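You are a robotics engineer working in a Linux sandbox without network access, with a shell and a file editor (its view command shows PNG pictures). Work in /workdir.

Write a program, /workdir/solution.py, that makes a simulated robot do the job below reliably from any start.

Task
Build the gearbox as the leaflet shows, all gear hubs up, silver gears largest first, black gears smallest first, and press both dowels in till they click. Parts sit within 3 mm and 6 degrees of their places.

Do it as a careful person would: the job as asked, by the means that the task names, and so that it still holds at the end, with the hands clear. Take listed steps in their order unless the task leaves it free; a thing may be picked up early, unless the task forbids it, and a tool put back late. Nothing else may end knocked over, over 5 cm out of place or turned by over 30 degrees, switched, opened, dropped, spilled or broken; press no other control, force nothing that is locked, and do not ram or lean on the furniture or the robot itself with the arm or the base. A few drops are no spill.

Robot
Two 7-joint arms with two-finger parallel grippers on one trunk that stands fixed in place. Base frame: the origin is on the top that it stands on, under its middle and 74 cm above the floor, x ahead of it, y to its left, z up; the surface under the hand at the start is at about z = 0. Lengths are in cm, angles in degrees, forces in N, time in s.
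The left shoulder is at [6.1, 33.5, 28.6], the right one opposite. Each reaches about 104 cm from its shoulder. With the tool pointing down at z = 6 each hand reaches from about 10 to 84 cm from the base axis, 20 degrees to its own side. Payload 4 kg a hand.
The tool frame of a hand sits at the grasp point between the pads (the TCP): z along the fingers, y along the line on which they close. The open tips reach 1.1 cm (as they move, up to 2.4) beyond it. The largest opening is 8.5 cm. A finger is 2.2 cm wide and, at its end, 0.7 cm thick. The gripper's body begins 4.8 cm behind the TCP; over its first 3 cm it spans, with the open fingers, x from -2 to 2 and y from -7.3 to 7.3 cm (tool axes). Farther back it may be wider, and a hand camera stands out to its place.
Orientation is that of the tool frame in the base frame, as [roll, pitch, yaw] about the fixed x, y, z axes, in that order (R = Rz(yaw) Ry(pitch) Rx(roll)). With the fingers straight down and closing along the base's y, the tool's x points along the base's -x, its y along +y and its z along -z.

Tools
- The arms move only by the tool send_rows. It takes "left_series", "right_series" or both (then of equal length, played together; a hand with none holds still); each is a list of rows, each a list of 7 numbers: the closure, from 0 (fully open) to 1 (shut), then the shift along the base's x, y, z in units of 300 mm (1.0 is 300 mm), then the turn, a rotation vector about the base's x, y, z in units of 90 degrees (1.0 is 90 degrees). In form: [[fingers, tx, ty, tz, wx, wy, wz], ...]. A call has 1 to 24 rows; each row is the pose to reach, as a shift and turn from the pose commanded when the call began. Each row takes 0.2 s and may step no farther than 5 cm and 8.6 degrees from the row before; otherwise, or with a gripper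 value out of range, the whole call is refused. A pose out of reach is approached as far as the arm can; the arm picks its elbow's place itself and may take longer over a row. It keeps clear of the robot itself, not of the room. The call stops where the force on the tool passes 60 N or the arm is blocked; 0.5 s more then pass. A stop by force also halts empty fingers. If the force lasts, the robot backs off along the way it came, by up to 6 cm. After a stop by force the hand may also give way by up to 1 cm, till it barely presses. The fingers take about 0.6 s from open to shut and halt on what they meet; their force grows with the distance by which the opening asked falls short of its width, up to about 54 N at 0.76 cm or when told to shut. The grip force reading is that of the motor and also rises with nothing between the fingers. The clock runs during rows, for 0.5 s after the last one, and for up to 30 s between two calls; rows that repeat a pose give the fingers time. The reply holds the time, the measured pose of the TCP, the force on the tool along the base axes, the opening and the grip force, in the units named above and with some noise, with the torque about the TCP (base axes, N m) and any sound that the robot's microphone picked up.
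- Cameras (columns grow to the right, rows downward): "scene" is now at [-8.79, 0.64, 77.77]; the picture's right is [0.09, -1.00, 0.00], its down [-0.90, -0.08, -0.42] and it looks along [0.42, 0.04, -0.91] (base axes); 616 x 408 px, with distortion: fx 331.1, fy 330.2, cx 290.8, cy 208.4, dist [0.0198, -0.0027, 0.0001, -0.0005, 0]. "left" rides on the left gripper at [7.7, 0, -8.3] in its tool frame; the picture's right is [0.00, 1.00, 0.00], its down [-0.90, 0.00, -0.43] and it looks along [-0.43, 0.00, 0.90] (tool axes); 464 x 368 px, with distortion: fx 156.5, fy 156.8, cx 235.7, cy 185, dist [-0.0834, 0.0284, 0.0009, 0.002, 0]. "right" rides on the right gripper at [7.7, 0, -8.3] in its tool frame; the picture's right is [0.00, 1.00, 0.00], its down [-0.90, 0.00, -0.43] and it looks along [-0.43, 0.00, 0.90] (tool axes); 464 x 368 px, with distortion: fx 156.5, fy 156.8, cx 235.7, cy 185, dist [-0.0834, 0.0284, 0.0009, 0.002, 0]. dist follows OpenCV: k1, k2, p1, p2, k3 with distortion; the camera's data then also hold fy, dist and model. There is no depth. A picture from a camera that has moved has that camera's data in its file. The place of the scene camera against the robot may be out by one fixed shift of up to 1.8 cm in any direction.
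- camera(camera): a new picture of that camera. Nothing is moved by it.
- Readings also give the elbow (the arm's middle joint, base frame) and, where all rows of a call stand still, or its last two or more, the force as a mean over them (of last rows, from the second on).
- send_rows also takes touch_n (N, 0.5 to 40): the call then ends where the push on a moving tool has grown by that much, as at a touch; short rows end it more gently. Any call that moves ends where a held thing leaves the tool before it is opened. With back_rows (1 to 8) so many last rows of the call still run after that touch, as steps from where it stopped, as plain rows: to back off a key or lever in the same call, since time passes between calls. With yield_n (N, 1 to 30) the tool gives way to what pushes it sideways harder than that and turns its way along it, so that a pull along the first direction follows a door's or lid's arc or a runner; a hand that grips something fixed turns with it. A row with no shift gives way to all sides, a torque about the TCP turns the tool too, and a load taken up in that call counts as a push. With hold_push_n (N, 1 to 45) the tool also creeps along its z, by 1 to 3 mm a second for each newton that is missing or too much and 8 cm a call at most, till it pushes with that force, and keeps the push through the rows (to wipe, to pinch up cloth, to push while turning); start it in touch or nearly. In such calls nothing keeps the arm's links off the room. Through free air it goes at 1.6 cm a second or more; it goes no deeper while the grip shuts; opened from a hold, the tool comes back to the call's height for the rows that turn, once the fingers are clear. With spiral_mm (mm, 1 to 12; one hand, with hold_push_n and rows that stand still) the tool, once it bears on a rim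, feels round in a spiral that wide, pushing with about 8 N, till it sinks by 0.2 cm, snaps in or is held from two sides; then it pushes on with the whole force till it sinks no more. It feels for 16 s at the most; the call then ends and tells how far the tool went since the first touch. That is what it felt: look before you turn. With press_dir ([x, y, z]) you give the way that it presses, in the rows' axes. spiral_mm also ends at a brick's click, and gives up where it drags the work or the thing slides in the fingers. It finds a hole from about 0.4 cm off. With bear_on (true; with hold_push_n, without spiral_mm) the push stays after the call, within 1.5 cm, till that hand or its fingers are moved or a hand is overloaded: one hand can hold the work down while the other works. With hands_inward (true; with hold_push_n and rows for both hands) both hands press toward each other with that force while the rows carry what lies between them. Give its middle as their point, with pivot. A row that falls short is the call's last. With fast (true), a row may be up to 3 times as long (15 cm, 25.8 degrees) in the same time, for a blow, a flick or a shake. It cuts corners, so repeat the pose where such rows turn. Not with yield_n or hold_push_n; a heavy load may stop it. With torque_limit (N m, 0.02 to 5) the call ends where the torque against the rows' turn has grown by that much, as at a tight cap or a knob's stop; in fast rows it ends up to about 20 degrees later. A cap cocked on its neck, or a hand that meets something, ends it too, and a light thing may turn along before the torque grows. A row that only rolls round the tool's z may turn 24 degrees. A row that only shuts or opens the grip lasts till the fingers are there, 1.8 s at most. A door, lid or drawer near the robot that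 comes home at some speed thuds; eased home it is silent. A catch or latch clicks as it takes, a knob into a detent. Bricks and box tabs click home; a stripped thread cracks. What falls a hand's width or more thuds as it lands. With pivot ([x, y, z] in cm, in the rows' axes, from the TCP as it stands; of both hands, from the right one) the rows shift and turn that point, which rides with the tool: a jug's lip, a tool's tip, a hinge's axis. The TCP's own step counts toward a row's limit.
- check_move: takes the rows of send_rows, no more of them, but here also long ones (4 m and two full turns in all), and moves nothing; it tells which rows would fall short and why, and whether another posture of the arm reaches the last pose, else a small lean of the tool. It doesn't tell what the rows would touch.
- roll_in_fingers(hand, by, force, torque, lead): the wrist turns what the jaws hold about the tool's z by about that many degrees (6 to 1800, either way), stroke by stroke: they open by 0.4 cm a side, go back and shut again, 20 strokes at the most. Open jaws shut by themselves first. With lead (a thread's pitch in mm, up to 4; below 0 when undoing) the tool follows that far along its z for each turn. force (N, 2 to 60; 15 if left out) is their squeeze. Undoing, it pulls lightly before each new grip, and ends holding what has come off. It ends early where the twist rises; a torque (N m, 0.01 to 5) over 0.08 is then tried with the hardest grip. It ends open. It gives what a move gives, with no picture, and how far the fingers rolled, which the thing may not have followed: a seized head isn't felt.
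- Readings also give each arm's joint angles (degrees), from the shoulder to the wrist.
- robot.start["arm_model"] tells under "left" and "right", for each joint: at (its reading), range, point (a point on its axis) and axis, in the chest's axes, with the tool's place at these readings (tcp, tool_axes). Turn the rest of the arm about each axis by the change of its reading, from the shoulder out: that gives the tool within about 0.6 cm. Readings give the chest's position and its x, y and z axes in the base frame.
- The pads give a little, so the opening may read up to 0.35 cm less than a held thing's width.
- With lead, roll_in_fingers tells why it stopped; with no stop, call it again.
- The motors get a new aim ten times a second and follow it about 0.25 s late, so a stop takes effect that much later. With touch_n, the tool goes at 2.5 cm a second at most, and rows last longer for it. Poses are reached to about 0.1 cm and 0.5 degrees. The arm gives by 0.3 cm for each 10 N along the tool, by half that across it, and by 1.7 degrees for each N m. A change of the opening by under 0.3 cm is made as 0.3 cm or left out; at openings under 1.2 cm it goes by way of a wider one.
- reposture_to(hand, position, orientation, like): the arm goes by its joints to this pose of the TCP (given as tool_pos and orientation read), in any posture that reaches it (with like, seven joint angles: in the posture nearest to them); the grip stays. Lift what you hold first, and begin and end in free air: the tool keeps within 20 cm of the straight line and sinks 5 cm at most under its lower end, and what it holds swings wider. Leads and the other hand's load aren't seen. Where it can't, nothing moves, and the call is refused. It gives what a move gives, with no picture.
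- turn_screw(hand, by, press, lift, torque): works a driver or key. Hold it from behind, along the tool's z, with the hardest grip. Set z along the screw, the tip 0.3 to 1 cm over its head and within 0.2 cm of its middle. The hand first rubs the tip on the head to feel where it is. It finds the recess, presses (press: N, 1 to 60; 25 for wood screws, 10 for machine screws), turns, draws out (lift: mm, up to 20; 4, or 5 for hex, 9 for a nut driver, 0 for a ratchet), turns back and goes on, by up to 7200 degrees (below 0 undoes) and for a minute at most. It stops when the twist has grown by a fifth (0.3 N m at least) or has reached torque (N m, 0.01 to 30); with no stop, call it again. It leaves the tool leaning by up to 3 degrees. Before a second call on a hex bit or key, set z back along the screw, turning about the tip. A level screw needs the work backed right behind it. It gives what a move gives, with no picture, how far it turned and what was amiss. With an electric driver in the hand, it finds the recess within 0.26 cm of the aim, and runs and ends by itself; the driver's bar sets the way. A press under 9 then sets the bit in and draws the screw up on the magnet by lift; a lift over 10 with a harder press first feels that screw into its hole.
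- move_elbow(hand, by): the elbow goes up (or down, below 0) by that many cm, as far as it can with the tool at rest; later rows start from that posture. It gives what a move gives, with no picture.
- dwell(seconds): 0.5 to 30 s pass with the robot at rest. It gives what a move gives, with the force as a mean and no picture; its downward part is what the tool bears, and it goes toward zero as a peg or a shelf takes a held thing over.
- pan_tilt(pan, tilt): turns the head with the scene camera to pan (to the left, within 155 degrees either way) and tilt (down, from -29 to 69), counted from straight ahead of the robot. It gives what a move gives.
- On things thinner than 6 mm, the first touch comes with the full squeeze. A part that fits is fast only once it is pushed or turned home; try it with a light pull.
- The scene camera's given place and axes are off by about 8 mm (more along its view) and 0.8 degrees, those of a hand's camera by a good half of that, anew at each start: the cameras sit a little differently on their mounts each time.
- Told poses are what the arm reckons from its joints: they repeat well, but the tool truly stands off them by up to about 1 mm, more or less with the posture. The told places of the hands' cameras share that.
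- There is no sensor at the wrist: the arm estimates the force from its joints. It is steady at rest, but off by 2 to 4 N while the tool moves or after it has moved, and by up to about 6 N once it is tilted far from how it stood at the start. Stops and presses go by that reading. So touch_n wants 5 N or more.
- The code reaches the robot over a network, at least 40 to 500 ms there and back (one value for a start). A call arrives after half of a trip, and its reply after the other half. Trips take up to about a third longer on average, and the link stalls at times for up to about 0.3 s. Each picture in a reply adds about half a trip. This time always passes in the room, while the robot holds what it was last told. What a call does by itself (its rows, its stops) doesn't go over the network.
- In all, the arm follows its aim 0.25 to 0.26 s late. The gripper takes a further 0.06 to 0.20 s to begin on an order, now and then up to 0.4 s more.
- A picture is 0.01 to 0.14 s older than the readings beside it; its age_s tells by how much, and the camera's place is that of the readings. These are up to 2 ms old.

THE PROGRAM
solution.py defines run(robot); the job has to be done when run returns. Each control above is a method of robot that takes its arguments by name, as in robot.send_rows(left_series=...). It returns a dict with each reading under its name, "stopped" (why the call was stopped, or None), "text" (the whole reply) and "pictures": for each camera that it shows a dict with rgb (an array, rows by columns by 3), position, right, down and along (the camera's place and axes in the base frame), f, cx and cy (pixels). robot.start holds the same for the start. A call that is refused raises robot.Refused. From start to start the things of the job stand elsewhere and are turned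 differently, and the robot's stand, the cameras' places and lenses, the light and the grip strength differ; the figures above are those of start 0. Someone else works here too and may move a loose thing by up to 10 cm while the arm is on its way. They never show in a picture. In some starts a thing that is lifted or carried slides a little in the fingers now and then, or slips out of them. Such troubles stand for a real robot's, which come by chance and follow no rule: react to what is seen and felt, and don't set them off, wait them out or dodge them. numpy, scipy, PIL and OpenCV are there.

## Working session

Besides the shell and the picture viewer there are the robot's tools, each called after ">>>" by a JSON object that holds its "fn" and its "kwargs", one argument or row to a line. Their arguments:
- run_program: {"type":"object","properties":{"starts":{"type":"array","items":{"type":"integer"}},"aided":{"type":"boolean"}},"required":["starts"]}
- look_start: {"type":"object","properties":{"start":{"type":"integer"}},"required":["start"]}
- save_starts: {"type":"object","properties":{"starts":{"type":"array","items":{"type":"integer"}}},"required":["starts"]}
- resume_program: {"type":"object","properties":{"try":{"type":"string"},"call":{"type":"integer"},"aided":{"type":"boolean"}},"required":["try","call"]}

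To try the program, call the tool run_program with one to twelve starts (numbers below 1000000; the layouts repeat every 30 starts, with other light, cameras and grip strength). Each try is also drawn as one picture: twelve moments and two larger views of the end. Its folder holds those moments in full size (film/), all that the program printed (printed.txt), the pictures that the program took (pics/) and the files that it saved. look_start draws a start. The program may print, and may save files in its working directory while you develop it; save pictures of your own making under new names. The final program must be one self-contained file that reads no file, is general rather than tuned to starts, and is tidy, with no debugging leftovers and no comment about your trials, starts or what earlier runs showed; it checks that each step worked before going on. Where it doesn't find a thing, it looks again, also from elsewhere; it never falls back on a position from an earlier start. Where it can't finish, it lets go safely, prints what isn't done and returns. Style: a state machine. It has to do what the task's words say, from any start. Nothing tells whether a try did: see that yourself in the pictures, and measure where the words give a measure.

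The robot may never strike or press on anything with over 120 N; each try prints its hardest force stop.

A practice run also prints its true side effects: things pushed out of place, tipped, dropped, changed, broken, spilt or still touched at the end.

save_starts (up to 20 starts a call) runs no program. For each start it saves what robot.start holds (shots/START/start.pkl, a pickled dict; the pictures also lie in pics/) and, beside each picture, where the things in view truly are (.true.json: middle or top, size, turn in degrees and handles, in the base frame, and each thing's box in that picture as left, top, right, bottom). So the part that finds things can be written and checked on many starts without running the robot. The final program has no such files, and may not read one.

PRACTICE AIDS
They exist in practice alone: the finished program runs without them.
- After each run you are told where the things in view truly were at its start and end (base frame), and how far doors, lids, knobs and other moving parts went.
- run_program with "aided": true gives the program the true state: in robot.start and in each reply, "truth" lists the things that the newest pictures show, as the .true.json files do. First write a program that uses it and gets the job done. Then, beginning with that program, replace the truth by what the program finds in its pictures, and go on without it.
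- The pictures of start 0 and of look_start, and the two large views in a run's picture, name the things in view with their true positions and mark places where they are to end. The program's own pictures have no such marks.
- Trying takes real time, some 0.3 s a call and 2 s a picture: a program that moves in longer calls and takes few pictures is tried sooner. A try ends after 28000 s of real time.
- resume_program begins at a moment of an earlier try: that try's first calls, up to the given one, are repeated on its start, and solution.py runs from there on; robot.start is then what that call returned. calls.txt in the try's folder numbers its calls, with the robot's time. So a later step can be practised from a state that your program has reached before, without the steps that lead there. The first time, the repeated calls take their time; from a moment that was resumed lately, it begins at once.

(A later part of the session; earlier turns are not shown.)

View /workdir/v/a.png

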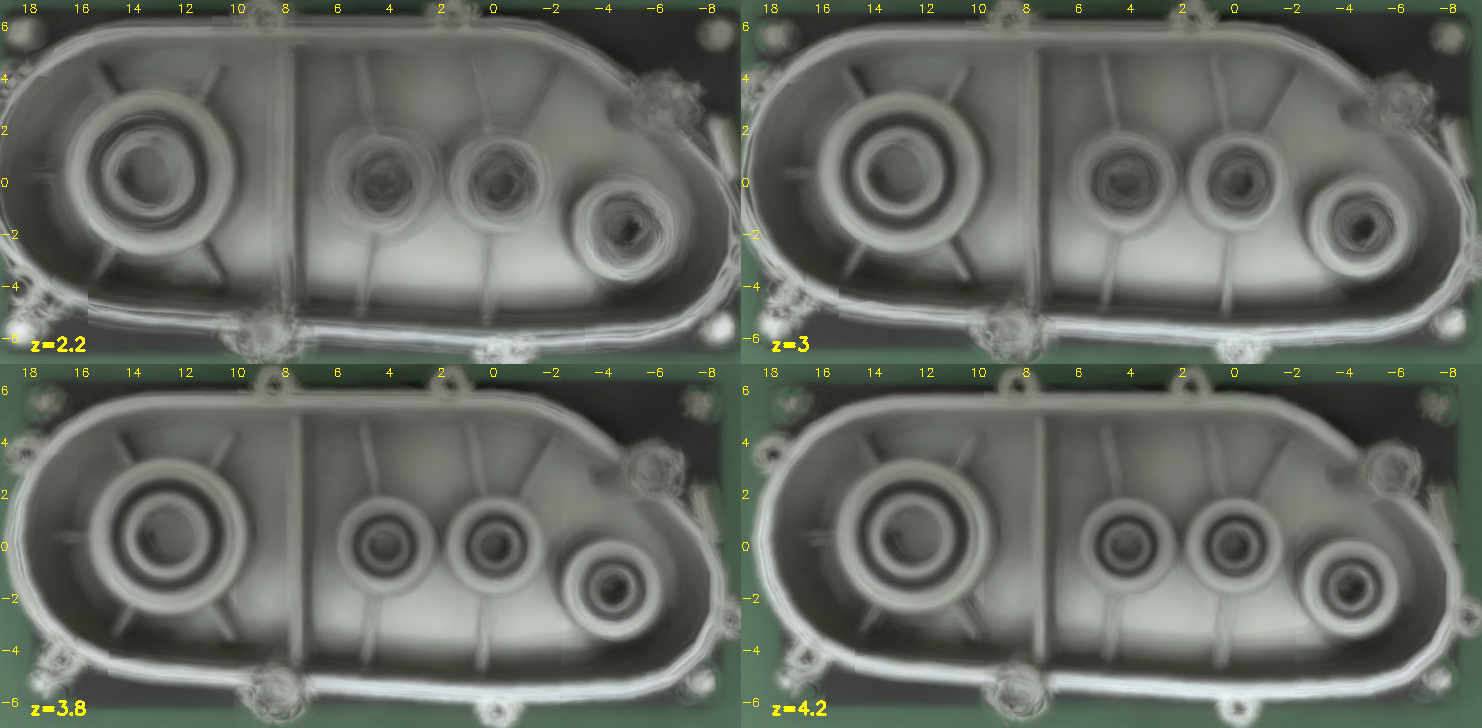

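```bash
cd /workdir && ls && wc -l src/*.py && cat build.sh
```

```text
__pycache__
a.out
a.txt
b.out
b.txt
build.sh
cache
cam0.py
cases.pk
chaos.py
dev.py
dow.pk
e1.py
e2.py
e3.py
e4.py
e5.py
e6.py
e7.py
ed.py
ex.py
fin.py
fk.py
fk2.py
fk3.py
fk4.py
fk5.py
fk6.py
fk7.py
h.py
h2.py
h3.py
h4.py
h5.py
h6.py
h7.py
lib0.py
lib1.py
log.sh
m1.py
m10.py
m11.py
m12.py
m13.py
m14.py
m15.py
m2.py
m2a.txt
m2b.txt
m3.py
m4.py
m5.py
m6.py
m7.py
m8.py
m9.py
mv.sh
only_survey.py
pics
pp.py
rec.py
runs
s1.py
setA
setB
shots
solution.py
src
src_ctx3
src_ctx4
src_ctx6a
src_ctx7
src_ctx8
start0
survey_t.py
t.py
t1.py
t2.py
t3.py
t4.py
t5.out
t5.py
tab.py
tp.py
tp2.py
tp3.py
u1.py
u10.py
u11.py
u2.py
u3.py
u4.py
u5.py
u6.py
u7.py
u8.py
u9.py
unused.py
v
w1.py
w2.py
w3.py
w4.py
w5.py
w6.py
w7.py
w8.py
x1.py
x2.py
x3.py
x4.py
y1.py
y2.py
y3.py
y4.py
   108 src/a_geo.py
   254 src/b_model.py
   239 src/c_view.py
   193 src/d_arm.py
   435 src/e_room.py
   246 src/f_plan.py
   521 src/g_job.py
  1996 total
#!/bin/bash
cd /workdir; cat_src(){ for f in src/[a-g]_*.py; do python - "$f" <<'P'
import sys; print(open(sys.argv[1]).read().rstrip('\n')+'\n\n')
P
done; }
cat_src | python -c "import sys; print(sys.stdin.read().rstrip('\n'))" > solution.py
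if [ "$1" != final ]; then cat "$@" rec.py >> solution.py; fi
python -m py_compile solution.py && wc -l solution.py
```

```bash
cd /workdir && cat src/a_geo.py src/b_model.py
```

```text
"""Builds the gearbox: shafts, gears, ratchet and bearings in the leaflet's order, then the two dowels.

Lengths are in cm, angles in degrees and forces in N; places are in the robot's base frame.
"""
import math
from collections import Counter
from contextlib import suppress
from dataclasses import dataclass, replace
from enum import Enum
from functools import lru_cache

import cv2
import numpy as np
from scipy.optimize import least_squares, linear_sum_assignment
from scipy.spatial.transform import Rotation

UP = np.array([0.0, 0.0, 1.0])


# ---------------------------------------------------------------- geometry

def rot_z(angle):
    c, s = math.cos(math.radians(angle)), math.sin(math.radians(angle))
    return np.array([[c, -s, 0], [s, c, 0], [0, 0, 1.0]])


def rot_y(angle):
    c, s = math.cos(math.radians(angle)), math.sin(math.radians(angle))
    return np.array([[c, 0, s], [0, 1.0, 0], [-s, 0, c]])


def rot_x(angle):
    c, s = math.cos(math.radians(angle)), math.sin(math.radians(angle))
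    return np.array([[1.0, 0, 0], [0, c, -s], [0, s, c]])


def turn(vector):
    return Rotation.from_rotvec(vector, degrees=True).as_matrix()


def wrap(angle):
    return (angle + 180) % 360 - 180


def unit(vector):
    return vector / np.maximum(np.linalg.norm(vector, axis=-1, keepdims=True), 1e-9)


def heading(vector):
    return math.degrees(math.atan2(vector[1], vector[0]))


def at_height(point, z):
    return np.array([point[0], point[1], z], float)


def apart(a, b):
    """Distance between two points as seen from above."""
    return math.hypot(a[0] - b[0], a[1] - b[1])


def facing(yaw, lean=0.0, roll=0.0):
    """Tool axes with the fingers down; a positive lean lowers the camera's side, and a roll raises one finger."""
    return rot_z(yaw) @ rot_x(roll) @ rot_y(180 - lean)


def raised(pose, by):
    return pose[0] + UP * by, pose[1]


def backed(pose, by):
    """The pose drawn back along its fingers."""
    return pose[0] - pose[1][:, 2] * by, pose[1]


def placed(points, pose):
    """Points given in the tool's axes, in the base frame."""
    return pose[0] + points @ pose[1].T


def circle(radius, z=0.0, count=24):
    a = np.linspace(0, 2 * np.pi, count, endpoint=False)
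    return np.stack([radius * np.cos(a), radius * np.sin(a), np.full(count, z)], -1)


def lattice(*axes):
    """All combinations of the values on the axes, one to a row."""
    return np.stack(np.meshgrid(*axes, indexing="ij"), -1).reshape(-1, len(axes)).astype(float)


def cost_of(option):
    """Options are tuples that begin with their cost."""
    return option[0]


@dataclass
class Frame:
    """A place on the table and a turn about the vertical."""
    origin: np.ndarray
    yaw: float

    def to_base(self, points):
        return self.origin + np.asarray(points, float) @ rot_z(self.yaw).T

    def to_local(self, points):
        return (np.asarray(points, float) - self.origin) @ rot_z(self.yaw)


# ---------------------------------------------------------------- the gearbox

# The case's frame has its origin under the layshaft's seat and its y toward the crank.
SEAT_Z, RIM_Z, BOSS_Z, PLATE_Z = 4.2, 5.2, 6.2, 0.85
PLACES = {"kick": (-1.632, -4.46), "lay": (0.0, 0.0), "main": (0.0, 4.2),
          "near boss": (-5.083, 7.943), "far boss": (2.751, -5.288)}
CRANK = (0.402, 12.591)
LUGS = [(-5.931, 0.006), (-2.581, -8.491), (5.956, 1.769), (5.953, 8.123), (3.484, 17.16), (-4.046, 15.849)]
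RIM = [(-5.3, 0), (-5.2, -4.5), (-4.7, -6.1), (-3.5, -7.4), (-1.1, -7.95), (0.5, -7.2), (4.7, -2.8), (5.3, -1.3),
       (5.35, 13), (4.9, 14.8), (3.4, 16.6), (0.3, 17.5), (-2.6, 16.4), (-4.1, 14.3), (-4.55, 12.5)]
PLATE = [(-6.95, -10.05), (6.85, -10.05), (6.85, 19.7), (-6.95, 19.7)]
BOLTS = [(x, y) for x in (-5.95, 5.95) for y in (-9.1, 18.8)]
# Round marks on the case: the middle, a radius where it gets darker outward and one where it gets brighter.
MARKS = ([((*PLACES[name], SEAT_Z), 0.877, 1.244) for name in ("kick", "lay", "main")]
         + [((*CRANK, 3.8), 1.64, 2.224)]
         + [((*PLACES[name], BOSS_Z), 1.04, 0.668) for name in ("near boss", "far boss")]
         + [((*lug, RIM_Z), 0.683, 0.301) for lug in LUGS])
RACK_SIZE = (21.0, 5.2, 2.6)


@dataclass(frozen=True)
class Kind:
    """A part as a stack of discs, each a radius and the height of its top, and where it belongs."""
    name: str
    form: str
    colour: str
    discs: tuple
    bore: float
    place: str
    seated: float

    @property
    def length(self):
        return self.discs[-1][1]

    @property
    def radius(self):
        return max(radius for radius, _ in self.discs)

    @property
    def is_rod(self):
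        return self.form in ("shaft", "dowel")

    @property
    def is_even(self):
        """Whether its two ends are alike."""
        return len(self.discs) == 1

    @property
    def lying_slope(self):
        """The rise of its axis when it lies on its side; a shaft rests on its collar and its upper end."""
        radius, top = max(self.discs)
        return math.degrees(math.atan2(self.discs[-1][0] - radius, self.length - top))

    @property
    def entry(self):
        """The height at which its lower end meets what takes it."""
        if self.is_rod:
            return SEAT_Z if self.form == "shaft" else BOSS_Z
        return next(shaft.seated + shaft.length for shaft in STEPS[0] if shaft.place == self.place)

    def radius_at(self, heights):
        radii, tops = zip(*self.discs)
        return np.append(radii, 0)[np.searchsorted(tops, heights)] * (np.asarray(heights) >= 0)


def shaft(name, colour, collar, shoulder, length, place):
    return Kind(name, "shaft", colour, ((0.58, 1.9), collar, (0.7, shoulder), (0.58, length)), 0, place, 2.33)


def gear(name, colour, diameter, place, seated):
    return Kind(name, "gear", colour, ((diameter / 2, 1.0), (1.125, 1.6)), 0.73, place, seated)


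def bearing(place):
    return Kind("sealed bearing", "bearing", "orange", ((1.6, 1.0),), 0.62, place, 10.9)


def dowel(place):
    return Kind("hollow dowel", "dowel", "silver", ((0.6, 2.4),), 0.38, place, 5.2)


# The leaflet's steps 2 to 8; within a step the order is free.
STEPS = [
    [shaft("short kick spindle", "brass", (1.05, 2.15), 5.1, 7.5, "kick"),
     shaft("silver layshaft", "silver", (1.05, 2.15), 8.57, 10.5, "lay"),
     shaft("black mainshaft", "black", (1.3, 3.75), 8.57, 11.9, "main")],
    [gear("kick pinion", "brass", 3.7, "kick", 4.5), gear("largest silver gear", "silver", 5.6, "lay", 4.5)],
    [Kind("kick ratchet", "ring", "black", ((1.4, 1.0),), 0.73, "kick", 6.1),
     gear("small black gear", "black", 3.3, "main", 6.1), gear("large silver gear", "silver", 4.9, "lay", 6.1)],
    [gear("medium black gear", "black", 4.0, "main", 7.7), gear("medium silver gear", "silver", 4.2, "lay", 7.7)],
    [gear("large black gear", "black", 4.7, "main", 9.3), gear("small silver gear", "silver", 3.5, "lay", 9.3)],
    [bearing("main"), bearing("lay")],
    [dowel("near boss"), dowel("far boss")],
]
KINDS = [kind for step in STEPS for kind in step]


@dataclass(eq=False)
class Part:
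    """A part somewhere: the middle of its lower end, and its axis from there to the upper end."""
    kind: Kind
    foot: np.ndarray
    axis: np.ndarray

    def at(self, height):
        return self.foot + self.axis * height

    @property
    def middle(self):
        return self.at(self.kind.length / 2)

    @property
    def is_lying_shaft(self):
        return self.kind.form == "shaft" and bool(abs(self.axis[2]) < 0.7)

    @property
    def is_flat(self):
        """Whether one of its ends rests squarely on the table."""
        return bool(abs(self.axis[2]) > 0.99 and self.middle[2] < self.kind.length / 2 + 0.25)

    def is_like(self, other, within):
        """Whether the other is the same sort of part at about the same place."""
        return self.kind.name == other.kind.name and apart(self.middle, other.middle) < within

    def moved(self, shift, rotation=np.eye(3)):
        """The part shifted, and turned about its middle."""
        axis = rotation @ self.axis
        return Part(self.kind, self.middle + shift - axis * self.kind.length / 2, axis)

    def flipped(self):
        return Part(self.kind, self.at(self.kind.length), -self.axis)

    def in_tool(self, pose):
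        return Part(self.kind, (self.foot - pose[0]) @ pose[1], self.axis @ pose[1])

    def in_base(self, pose):
        return Part(self.kind, placed(self.foot, pose), pose[1] @ self.axis)

    def across(self, toward):
        """Two unit vectors square to the axis, the first as near to the given direction as it can be."""
        toward = toward + np.array([1e-4, 2e-4, 0])
        first = unit(toward - self.axis * (toward @ self.axis))
        return first, np.cross(self.axis, first)

    def skin(self, spacing=0.3):
        """Points all over its outside."""
        frame, bottom, points = np.array([*self.across(UP), self.axis]), 0.0, []
        for radius, top in self.kind.discs:
            count = math.ceil(2 * math.pi * radius / spacing)
            heights = np.linspace(bottom, top, math.ceil((top - bottom) / spacing) + 1)
            points += [circle(radius, z, count) for z in heights]
            points += [circle(r, z, count) for r in np.arange(0, radius, spacing) for z in (bottom, top)]
            bottom = top
        return self.foot + np.concatenate(points) @ frame

    def hides(self, points, eye):
        """Which points it hides from the eye."""
        depths = np.r_[0.12:1:0.12, 1:self.kind.length + 2 * self.kind.radius:0.25]
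        ray = points[..., None, :] + unit(eye - points)[..., None, :] * depths[:, None] - self.foot
        height = ray @ self.axis
        off = np.linalg.norm(ray - height[..., None] * self.axis, axis=-1)
        return ((off < self.kind.radius_at(height) - 0.03) & (off >= self.kind.bore)).any(-1)

    def pattern(self, eye):
        """How the eye sees it, as lines of five points each: its edges, and lines across a lying rod's plain back."""
        near, aside = self.across(eye - self.middle)
        kind, edges, plain, bottom = self.kind, [], [], 0.0
        distance, spread = (eye - self.middle) @ near, np.linspace(-0.4, 0.4, 5)

        def on_skin(radius, angle, height):
            angle, height = (np.broadcast_to(value, 5)[:, None] for value in (angle, height))
            return self.foot + radius * (np.cos(angle) * near + np.sin(angle) * aside) + height * self.axis

        def ring(radius, height):
            count = 12 if radius > 1.2 else 8 if radius > 0.65 else 6
            return [on_skin(radius, (k + spread) * 2 * np.pi / count, height) for k in range(count)]

        for radius, top in kind.discs if kind.is_rod else kind.discs[:1]:
            edges += ring(radius, bottom) + ring(radius, top)
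            if distance > 2 * radius and top - bottom > 0.8:
                count, graze = math.ceil((top - bottom) / 1.3), math.acos(radius / distance)
                edges += [on_skin(radius, side * graze, bottom + (k + 0.5 + spread) * (top - bottom) / count)
                          for k in range(count) for side in (-1, 1)]
            if radius < 1 and abs(self.axis[2]) < 0.7 and distance > 0.7 * np.linalg.norm(eye - self.middle):
                plain += [on_skin(radius, math.atan2(aside[2], near[2]) / 2 + spread, height)
                          for height in np.arange(bottom + 0.5, top - 0.45, 0.35)]
            bottom = top
        upper_end = kind.length * ((eye - self.middle) @ self.axis > 0)
        for radius in (kind.bore,) * (kind.bore > 0) + (0.9, 1.3) * (kind.form == "bearing"):
            edges += ring(radius, upper_end)
        lines, is_edge = np.array(edges + plain), np.arange(len(edges + plain)) < len(edges)
        showing = ~self.hides(lines, eye).any(1)
        return lines[showing], is_edge[showing]


def standing(kind, point, up=1):
    """The part on end at a point of whatever bears it."""
    return Part(kind, np.array(point, float) + UP * kind.length * (up < 0), UP * up)


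def lying(kind, middle, direction):
    """The part on its side on the table."""
    radius, top = max(kind.discs)
    axis = (rot_z(direction) @ rot_y(-kind.lying_slope))[:, 0]
    middle = at_height(middle, radius + axis[2] * (kind.length / 2 - top))
    return Part(kind, middle - axis * kind.length / 2, axis)


def at_rest(part):
    """How a part that is let go so comes to lie on the table."""
    if part.kind.is_rod and abs(part.axis[2]) < 0.7:
        return lying(part.kind, part.middle, heading(part.axis))
    return standing(part.kind, at_height(part.middle, 0), np.sign(part.axis[2]))


# ---------------------------------------------------------------- the gripper's shape

WIDEST = 8.53
PALM = 4.8


def tip_reach(gap):
    """How far the fingertips stand beyond the grasp point."""
    return float(np.interp(gap, [0, 1.25, 2.93, 4.24, 5.52, 6.85, WIDEST], [2.45, 2.47, 2.40, 2.26, 2.03, 1.73, 1.12]))


def hand_prisms(gap):
    """Pads, links and palm in the tool's axes: each an anticlockwise outline in y and z, and its half width in x."""
    inner, tip = gap / 2, tip_reach(gap)
    pad = [(inner, tip), (inner, tip - 3.9), (inner + 1.3, tip - 3.9), (inner + 1.3, tip - 0.7), (inner + 0.7, tip)]
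    link = [(inner + 0.1, tip - 3.9), (0.9, -8), (4, -10), (5.8 + gap * 0.18, -7.4), (inner + 2.9, tip - 4.3)]
    palm = [(-2, -PALM), (-4.3, -7), (-4.3, -10), (4.3, -10), (4.3, -7), (2, -PALM)]
    fingers = [(np.array(pad), 1.1), (np.array(link), 1.9)]
    return fingers + [(outline[::-1] * (-1, 1), width) for outline, width in fingers] + [(np.array(palm), 2.0)]


@lru_cache(None)
def hand_points(gap):
    """Points on the outside of the gripper, its camera and the wrist, in the tool's axes."""
    points = []
    for corners, half_width in hand_prisms(gap):
        for a, b in zip(corners, np.roll(corners, -1, 0)):
            line = np.linspace(a, b, math.ceil(np.linalg.norm(b - a) / 0.7), endpoint=False)
            points += [np.c_[np.full(len(line), x), line] for x in np.linspace(-half_width, half_width, 5)]
    points += [circle(3.8, z, 24) for z in np.arange(-10, -20, -1.5)]
    points += [circle(4.7, z, 16) for z in range(-20, -36, -3)]
    points.append(lattice([6.2, 7, 7.9, 8.8, 9.6], [-1.5, -0.75, 0, 0.75, 1.5], [-8.1, -11.5]))
    points.append(lattice([4.2, 5.2], [-0.5, 0.5], [-10.3]))
    points.append(lattice([4, 6, 8.4], np.linspace(-4.6, 4.6, 9), [-13.2, -17.5]))
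    points.append(lattice([-5.2], [-2, 0, 2], [-8.5, -12]))
    return np.concatenate(points)
```

```bash
cd /workdir && cat src/c_view.py src/d_arm.py
```

```text
# ---------------------------------------------------------------- pictures

MAT = np.array([0.27, 0.37, 0.29])      # the green mat's colour; every picture is balanced on it
GLINT = 0.5                             # what is brighter than this is a highlight, and has no edges of its own
MOUNT = np.array([7.7, 0, -8.3])        # about where a hand's camera rides, in the tool's axes


class View:
    """A hand camera's picture, with what is needed to look up points of the room in it."""

    def __init__(self, picture, pose, gap, correction):
        left, _, right = np.linalg.svd(np.array([picture["right"], picture["down"], picture["along"]], float).T)
        self.told = placed(MOUNT, pose), left @ right
        self.focal = np.array([picture["f"], picture["fy"]], float)
        self.middle = np.array([picture["cx"], picture["cy"]], float)
        self.dist = picture["dist"]
        self.pose, self.gap = pose, gap
        self.rgb = cv2.GaussianBlur(np.asarray(picture["rgb"], np.float32) / 255, (0, 0), 0.6)
        self.grey = self.rgb.mean(2)
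        green = (np.log(self.rgb + 0.03) @ (-1, 2, -1) > 0.27) & (self.grey > 0.12)
        mat = np.median(self.rgb[green], 0) if green.sum() > 500 else MAT
        self.colour = (self.rgb * MAT / mat).astype(np.float32)
        tone = np.log((self.colour + 0.03) / (MAT + 0.03)).astype(np.float32)
        shade = tone.mean(2) - cv2.blur(cv2.morphologyEx(tone.mean(2), cv2.MORPH_CLOSE, np.ones((21, 21))), (5, 5))
        self.hue = np.linalg.norm(tone[..., 1:2] - tone[..., ::2], axis=-1) / 0.36
        self.oddness = np.maximum(self.hue, -1.5 * shade - 0.25)
        dulled = self.colour / np.maximum(self.colour.mean(2, keepdims=True) / GLINT, 1)
        self.features = dulled + 2 * (dulled - dulled.mean(2, keepdims=True))
        self.keyed = np.dstack([self.features, 0.8 * np.minimum(self.hue, 0.9)])
        self.correct(correction)

    def correct(self, correction):
        """Moves the camera on its mount by a shift and a turn in its own axes."""
        position, axes = self.told
        self.position, self.axes = position + axes @ correction[:3], axes @ turn(correction[3:])

    def project(self, points):
        local = (np.asarray(points, float) - self.position) @ self.axes
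        depth = np.maximum(local[..., 2], 1e-3)
        x, y = np.clip(local[..., 0] / depth, -3, 3), np.clip(local[..., 1] / depth, -3, 3)
        k1, k2, p1, p2, k3 = self.dist
        r2 = x * x + y * y
        radial = 1 + r2 * (k1 + r2 * (k2 + r2 * k3))
        bent = np.stack([x * radial + 2 * p1 * x * y + p2 * (r2 + 2 * x * x),
                         y * radial + 2 * p2 * x * y + p1 * (r2 + 2 * y * y)], -1)
        return bent * self.focal + self.middle

    def sample(self, image, pixels):
        flat = np.asarray(pixels, np.float32).reshape(-1, 2)
        padded = np.resize(flat, (-(-len(flat) // 256), 256, 2))
        values = cv2.remap(image, padded, None, cv2.INTER_LINEAR, borderMode=cv2.BORDER_REPLICATE)
        return values.reshape(-1, *image.shape[2:])[:len(flat)].reshape(pixels.shape[:-1] + image.shape[2:])

    def in_picture(self, pixels):
        rows, columns = self.grey.shape
        return ((pixels > 3) & (pixels < (columns - 4, rows - 4))).all(-1)

    def beside_hand(self, points):
        """Which points show in the part of the picture that the gripper never covers."""
        pixels = self.project(points)
        x, y = np.moveaxis((pixels - self.middle) / self.focal, -1, 0)
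        return self.in_picture(pixels) & (y < 0.1 + 0.45 * np.maximum(np.abs(x) - 0.45 - self.gap / 25, 0))

    def behind_hand(self, points):
        """Which points the gripper hides, or are out of the picture."""
        position, axes = self.pose
        start, eye = (points - position) @ axes, (self.position - position) @ axes
        hidden = ~self.in_picture(self.project(points))
        for corners, half_width in hand_prisms(self.gap):
            sides = np.roll(corners, -1, 0) - corners
            normals = unit(np.c_[np.zeros(len(sides)), sides[:, 1], -sides[:, 0]])
            limits = (normals[:, 1:] * corners).sum(1)
            normals, limits = np.r_[normals, [[1, 0, 0], [-1, 0, 0]]], np.r_[limits, half_width, half_width] + 0.12
            room, rate = limits - start @ normals.T, (eye - start) @ normals.T
            crossing = room / np.where(np.abs(rate) < 1e-9, 1e-9, rate)
            enters, leaves = np.where(rate < 0, crossing, 0).max(-1), np.where(rate >= 0, crossing, 1).min(-1)
            hidden |= np.maximum(enters, 0) < np.minimum(leaves, 1)
        return hidden

    def cm_per_pixel(self, point):
        return float((point - self.position) @ self.axes[:, 2]) / self.focal[0]


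def find_case(view):
    """The case's frame, from the bright rim and the dark rings of its seats, and how well they match."""
    scale, reach = 4, 22
    ground = lattice(np.arange(-5, 75, 1 / scale), np.arange(-50, 50, 1 / scale), [RIM_Z]).reshape(80 * scale, -1, 3)
    image = np.log(view.sample(view.grey, view.project(ground)) + 0.05)
    ridges = np.clip(image - cv2.GaussianBlur(image, (0, 0), 2.5), -0.25, 0.25) * view.beside_hand(ground)

    def cell(points, yaw):
        turned = np.array(points) @ rot_z(yaw)[:2, :2].T
        return np.round((turned[..., ::-1] + reach) * scale * 16).astype(np.int32)

    best = (-1.0, None)
    for yaw in np.arange(-60, 60, 1.5):
        drawing = np.zeros((2 * reach * scale,) * 2, np.uint8)
        cv2.polylines(drawing, [cell(RIM, yaw)], True, 255, 1, cv2.LINE_AA, 4)
        for middle, darker, brighter in MARKS:
            radius = brighter + 0.3 if brighter > darker else (brighter + darker) / 2
            cv2.circle(drawing, cell(middle[:2], yaw).tolist(), round(radius * scale * 16), 255, 1, cv2.LINE_AA, 4)
        drawing = cv2.GaussianBlur(drawing.astype(np.float32), (0, 0), 0.8)
        drawing -= cv2.GaussianBlur(drawing, (0, 0), 2.5)
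        match = cv2.matchTemplate(ridges.astype(np.float32), drawing / drawing.clip(0).sum(), cv2.TM_CCORR)
        _, score, _, (column, row) = cv2.minMaxLoc(match)
        if score > best[0]:
            best = score, Frame(at_height(ground[row, column] + reach, 0), yaw)
    return best


def mark_contrast(view, mark, middles):
    """How clearly the picture shows this mark of the case at each of the middles."""
    _, darker, brighter = mark
    step = 0.8 * view.cm_per_pixel(middles[0])
    rings = np.stack([circle(r) for r in (darker - step, darker + step, brighter + step, max(brighter - step, 0))])
    grey = view.sample(view.grey, view.project(middles[:, None, None] + rings))
    rise = np.concatenate([grey[:, 0] - grey[:, 1], grey[:, 2] - grey[:, 3]], 1)
    return (rise / np.sqrt(np.abs(rise) + 0.02)).mean(1)


def sight_marks(view, case, reach=1.2):
    """Pairs of a mark's place on the case and its pixel, for the marks that the picture shows clearly."""
    marks = [mark for mark in MARKS if view.beside_hand(case.to_base(mark[0] + circle(mark[1]))).all()]
    shifts = lattice(*[np.arange(-reach, reach + 0.01, 0.1)] * 2, [0])
    total = sum(mark_contrast(view, mark, case.to_base(mark[0]) + shifts) for mark in marks)
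    sights = []
    for mark in marks:
        middle = case.to_base(mark[0]) + shifts[np.argmax(total)]
        for step in (0.06, 0.012):
            middles = middle + lattice(*[np.arange(-6, 7) * step] * 2, [0])
            contrast = mark_contrast(view, mark, middles)
            middle = middles[np.argmax(contrast)]
        if contrast.max() > 0.1:
            sights.append((mark[0], view.project(middle)))
    return sights


def calibrate(views, case, correction):
    """Fits the case's frame and the camera's true seat on its mount; also gives the typical miss in pixels."""
    sights = [(view, *map(np.array, zip(*found))) for view in views if len(found := sight_marks(view, case)) > 3]
    if len(sights) < 3:
        return case, correction, math.inf

    def misses(x):
        for view in views:
            view.correct(x[3:])
        frame = Frame(at_height(x, 0), x[2])
        return np.concatenate([view.project(frame.to_base(places)) - pixels for view, places, pixels in sights]).ravel()

    x = least_squares(lambda x: np.r_[misses(x) / 0.4, x[3:] / 0.5], np.r_[case.origin[:2], case.yaw, correction],
                      loss="soft_l1").x
    return Frame(at_height(x, 0), x[2]), x[3:], float(np.median(np.abs(misses(x))))


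def pattern_match(view, part, lines, is_edge, width):
    """How well a pattern (..., line, point, 3) lies on the picture: the colour changes across edges, and only there."""
    pixels = view.project(lines)
    along = unit(np.gradient(pixels, axis=-2))
    step = width * np.stack([along[..., 1], -along[..., 0]], -1)
    image = view.keyed if part.is_lying_shaft else view.features
    change = (view.sample(image, pixels + step) - view.sample(image, pixels - step)).mean(-2)
    strength = np.linalg.norm(change, axis=-1)
    strength /= strength + 0.25
    clutter = np.maximum(strength[..., ~is_edge] - 0.12, 0).sum(-1) / max((~is_edge).sum(), 4)
    return strength[..., is_edge].mean(-1) - 1.2 * clutter


def fit(part, views, freedoms, hidden=None):
    """The part shifted and turned till its edges lie on those in the pictures, and how well they then match.

    Each freedom is a shift and a turn (six numbers): the most by which the part may be off in that way.
    """
    freedoms, score = np.array(freedoms, float), 0.0
    pixel = min(view.cm_per_pixel(part.middle) for view in views)
    lever = math.hypot(part.kind.length / 2, part.kind.radius)
    spans = np.linalg.norm(freedoms.reshape(-1, 2, 3), axis=2) @ (1, math.radians(lever)) / pixel
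    most = {1: 40, 2: 14, 3: 6}.get(len(freedoms), 2)
    while True:
        counts = np.clip(np.ceil(spans), 3 if most > 2 else 2, most)
        moves = lattice(*[np.arange(-n, n + 1) / n for n in counts]) @ freedoms
        rotations, total, count = turn(moves[:, 3:]), 0, 0
        for view in views:
            lines, is_edge = part.pattern(view.position)
            showing = ~(view.behind_hand(lines) | (hidden is not None and hidden(lines, view.position))).any(1)
            lines, is_edge = lines[showing], is_edge[showing]
            if is_edge.any():
                turned = (lines - part.middle).reshape(-1, 3) @ rotations.transpose(0, 2, 1)
                moved = (turned + part.middle + moves[:, None, :3]).reshape(len(moves), *lines.shape)
                width = max(1.0, 0.7 * (spans / counts).max())
                total += is_edge.sum() * pattern_match(view, part, moved, is_edge, width)
                count += is_edge.sum()
        if count < 5:
            return part, 0.0
        best = np.argmax(total)
        part, score = part.moved(moves[best, :3], rotations[best]), float(total[best] / count)
        if (spans / counts).max() < 0.2:
            return part, score
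        shrink = np.minimum(1.3 / counts, 0.6)
        freedoms, spans = freedoms * shrink[:, None], spans * shrink


def slide(direction, by):
    return np.r_[np.array(direction) * by, 0, 0, 0]


def swivel(axis, by):
    return np.r_[0, 0, 0, np.array(axis) * by]


def on_table(by):
    return [slide((1, 0, 0), by), slide((0, 1, 0), by)]


def out_of_place(part, view):
    """Whether the holding hand's picture shows the part clearly off the place where it should be."""
    closing = view.pose[1][:, 1]
    aside = np.cross(closing, unit(part.middle - view.position))
    swinging = part.kind.form == "shaft"
    near = fit(part, [view], [slide(aside, 0.2)] + [swivel(closing, 1)] * swinging)[1]
    far = fit(part, [view], [slide(aside, 1.2)] + [swivel(closing, 12)] * swinging)[1]
    return far > near + 0.03


def collar_showing(part, view):
    """How clearly something stands out from a shaft's outline where its collar should be; this tells its ends apart."""
    (_, bottom), (radius, top) = part.kind.discs[:2]
    heights = np.array([bottom - 0.6, (bottom + top) / 2, top + 0.6])[:, None] + np.linspace(-0.3, 0.3, 7)
    aside = part.across(view.position - part.middle)[1] * (radius + 0.8) / 2
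    points = np.stack([part.at(heights[..., None]) + side * aside for side in (-1, 1)], 1)
    below, on, above = view.sample(view.keyed, view.project(points))
    contrast = np.minimum(np.linalg.norm(on - below, axis=-1), np.linalg.norm(on - above, axis=-1))
    return float((np.minimum(contrast, 0.4) * ~view.behind_hand(points).any(0)).mean(0).max())


def gauge(part, view):
    """A held shaft's true place, from the holding hand's picture while its foot touches the table."""
    closing = view.pose[1][:, 1]
    along = np.cross(UP, closing)
    return fit(part.moved(-UP * part.foot[2]), [view], [slide(along, 1.5), swivel(closing, 14)])[0]
# ---------------------------------------------------------------- arms

# Points of a hand, and how far each has to stay from the upright bases of the arms.
KEEP_OFF = [((0, 0, 0), 9.0), ((0, 0, -9), 14.0), ((7, 0, -13), 14.0), ((0, 0, -30), 18.0)]
LONGEST_ROW = (4.5, 8.4)    # its shift and its turn


class Mishap(Exception):
    """A step did not go as planned."""


class Dropped(Mishap):
    """The part has left the fingers."""


class Arm:
    """One arm with its gripper and camera. A pose is a pair of the grasp point and the tool's axes."""

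    def __init__(self, robot, side):
        self.robot, self.side = robot, side
        self.sign = 1 if side == "left" else -1
        self.shoulder = np.array([6.1, 33.4 * self.sign, 28.6])
        self.correction = np.zeros(6)
        self.other = self.case = None
        self.closure = 0.0
        self.loaded = False
        self.read(robot.start)
        self.aim = self.pose

    def read(self, reply):
        def value(name):
            return reply[f"{self.side}_{name}"]
        self.position = np.array(value("tool_pos"), float)
        self.axes = Rotation.from_euler("xyz", value("orientation"), degrees=True).as_matrix()
        self.pose = self.position, self.axes
        self.force = np.array(value("ft_force"), float)
        self.gap = value("finger_gap")
        self.angles = value("joint angles")
        self.text = reply.get("text") or ""

    def look(self):
        return View(self.robot.camera(camera=self.side)["pictures"][self.side], self.pose, self.gap, self.correction)

    def joints(self, pose):
        """The joint angles for a pose with the elbow on top, or None where it is out of reach."""
        upper, fore = 42.1, 31.4
        wrist = pose[0] - 30.95 * pose[1][:, 2] - self.shoulder
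        bend = (wrist @ wrist - upper ** 2 - fore ** 2) / (2 * upper * fore)
        if abs(bend) > 1:
            return None
        elbow = math.acos(bend)
        lift = (math.atan2(math.hypot(wrist[0], wrist[1]), wrist[2])
                - math.atan2(fore * math.sin(elbow), upper + fore * bend))
        hand = (rot_z(heading(wrist)) @ rot_y(math.degrees(lift + elbow))).T @ pose[1] @ rot_z(180)
        return np.array([-self.sign * heading(wrist), math.degrees(lift), 0, math.degrees(elbow),
                         self.sign * heading(hand[:, 2]), math.degrees(math.acos(np.clip(hand[2, 2], -1, 1))),
                         self.sign * heading((-hand[2, 0], hand[2, 1]))])

    def strain(self, pose):
        """How near a pose is to the joints' ends or to a shoulder: 0 at ease, 1 or more out of bounds."""
        angles = self.joints(pose)
        if angles is None:
            return math.inf
        nearness = max(room / apart(placed(np.array(point), pose), arm.shoulder)
                       for point, room in KEEP_OFF for arm in (self, self.other))
        return max(abs(angles[0]) / 150, abs(angles[3] - 84) / 57, abs(angles[4]) / 130, abs(angles[5] - 64) / 46,
                   abs(angles[6]) / 145, nearness)

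    def effort(self, *poses):
        """A cost for the most strained of the poses."""
        strain = max(map(self.strain, poses))
        return math.inf if strain >= 1 else 45 * max(strain - 0.78, 0) ** 2 + 0.5 * strain

    def trespass(self, point):
        """A cost for working on the other arm's side of the table."""
        return 0.05 * max(-self.sign * point[1], 0)

    def follow(self, path, hold=1, **options):
        """Goes through the poses; True where a touch or a search ended the move."""
        path = list(path) + [path[-1]] * hold
        while path:
            (position, axes), rows, last, rest = self.aim, [], np.zeros(6), list(path)
            while rest and len(rows) < 24 and np.linalg.norm(last[3:]) < 150:
                row = np.r_[rest[0][0] - position, Rotation.from_matrix(rest[0][1] @ axes.T).as_rotvec(degrees=True)]
                steps = math.ceil(max(np.linalg.norm((row - last).reshape(2, 3), axis=1) / LONGEST_ROW))
                if steps > 1:
                    row = last + (row - last) / steps
                else:
                    rest.pop(0)
                rows.append([self.closure, *map(float, row[:3] / 30), *map(float, row[3:] / 90)])
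                last = row
            self.aim = position + last[:3], turn(last[3:]) @ axes
            reply = self.robot.send_rows(**{f"{self.side}_series": rows}, **options)
            if self.take_in(reply, feeling=bool(options)):
                return True
            if not reply["stopped"]:
                path = rest
        return False

    def take_in(self, reply, feeling):
        """Reads the reply to a move and raises what went wrong in it; True where it has ended the move."""
        self.read(reply)
        stopped, short = reply["stopped"], "out of reach" in self.text
        if short or stopped and "row's line" not in self.text:
            self.other.read(reply)
            self.aim, self.other.aim = self.pose, self.other.pose
        if self.loaded and (self.gap < 0.5 or "left the tool" in self.text):
            self.loaded = False
            raise Dropped("it slipped out of the fingers")
        if "left the tool" in self.text:
            return False    # empty fingers have come off something that they had wedged on
        if short or stopped and (not feeling or "its limit" in stopped):
            raise Mishap(f"the {self.side} arm stopped short: {stopped or 'out of reach'}")
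        return bool(stopped)

    def go(self, pose, hold=1):
        self.follow([pose], hold)

    def shift(self, by, hold=1):
        self.go((self.aim[0] + by, self.aim[1]), hold)

    def rise_to(self, z):
        self.shift(UP * max(z - self.aim[0][2], 0))

    def settle(self, path):
        """Goes through poses to rest at the last one, in free air; a miss there means that the aim was misjudged."""
        self.follow(path, hold=3)
        if np.linalg.norm(self.position - self.aim[0]) > 0.17:
            self.aim = self.position, self.aim[1]
            self.follow(path[-1:], hold=3)

    def feel(self, goal, touch):
        """Goes straight to a position; True where a touch of that force ended the move."""
        start, axes = self.aim
        if not self.follow([(goal, axes)], hold=2, touch_n=touch):
            return False
        way = unit(goal - start)
        self.aim = start + way * ((self.position - start) @ way), axes
        return True

    def feel_down(self, z, touch):
        return self.feel(at_height(self.aim[0], z), touch)

    def feel_round(self):
        """Searches in a spiral till what it holds sinks in."""
        self.follow([self.aim], hold=3, hold_push_n=10, spiral_mm=5, press_dir=[0, 0, -1])
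        self.aim = self.pose

    def grip(self, gap):
        """Sets the opening; 0 is the hardest grip."""
        self.loaded = False
        self.closure = float(np.clip(1 - gap / WIDEST, 0, 1))
        self.go(self.aim, hold=2)

    def polar(self, pose):
        """A pose as its bearing and distance from the shoulder, its height, and the hand's twist, lean and roll."""
        position, axes = pose
        bearing, yaw = heading(position - self.shoulder), heading((axes[1, 1], -axes[0, 1]))
        roll = math.degrees(math.asin(axes[2, 1]))
        along = rot_x(-roll) @ rot_z(-yaw) @ axes[:, 2]
        return np.array([bearing, apart(position, self.shoulder), position[2], wrap(yaw - bearing + 180),
                         heading((-along[2], along[0])), roll])

    def arc(self, start, end, bulge=0.0, haste=0.0, fineness=1):
        """Poses from one to another that swing round the shoulder, so that the wrist never winds up.

        The way bulges outward by so much, and with haste the hand takes on its new lean earlier.
        """
        a, b = self.polar(start), self.polar(end)
        d = b - a
        length = np.linalg.norm([math.radians(d[0]) * max(a[1], b[1]), abs(d[1]) + 2 * abs(bulge), d[2]])
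        rows = math.ceil(max(1, length / 3.5, math.hypot(d[0] + d[3], d[4], d[5]) / 7.5))
        shares = np.linspace(0, 1, fineness * rows + 1)
        steps = a + np.outer(shares, d) + np.outer(np.sin(np.pi * shares), (0, bulge, 0, 0, haste * d[4], 0))
        return [(at_height(self.shoulder + rot_z(bearing)[:, 0] * distance, z), facing(twist + bearing - 180, *tilt))
                for bearing, distance, z, twist, *tilt in steps]

    def reposture(self, pose):
        """Goes to a pose by the joints and puts the elbow on top."""
        orientation = Rotation.from_matrix(pose[1]).as_euler("xyz", degrees=True)
        self.read(self.robot.reposture_to(hand=self.side, position=pose[0].tolist(), orientation=orientation.tolist(),
                                          like=self.joints(pose).tolist()))
        self.aim = self.pose

    def raise_elbow(self):
        if abs(self.angles[2]) > 35:
            self.read(self.robot.move_elbow(hand=self.side, by=20))

    def station(self, x, y, z, yaw, lean=0):
        """A pose given for the left arm, mirrored for the right one."""
        return np.array([x, y * self.sign, z], float), facing(yaw * self.sign, lean)
```

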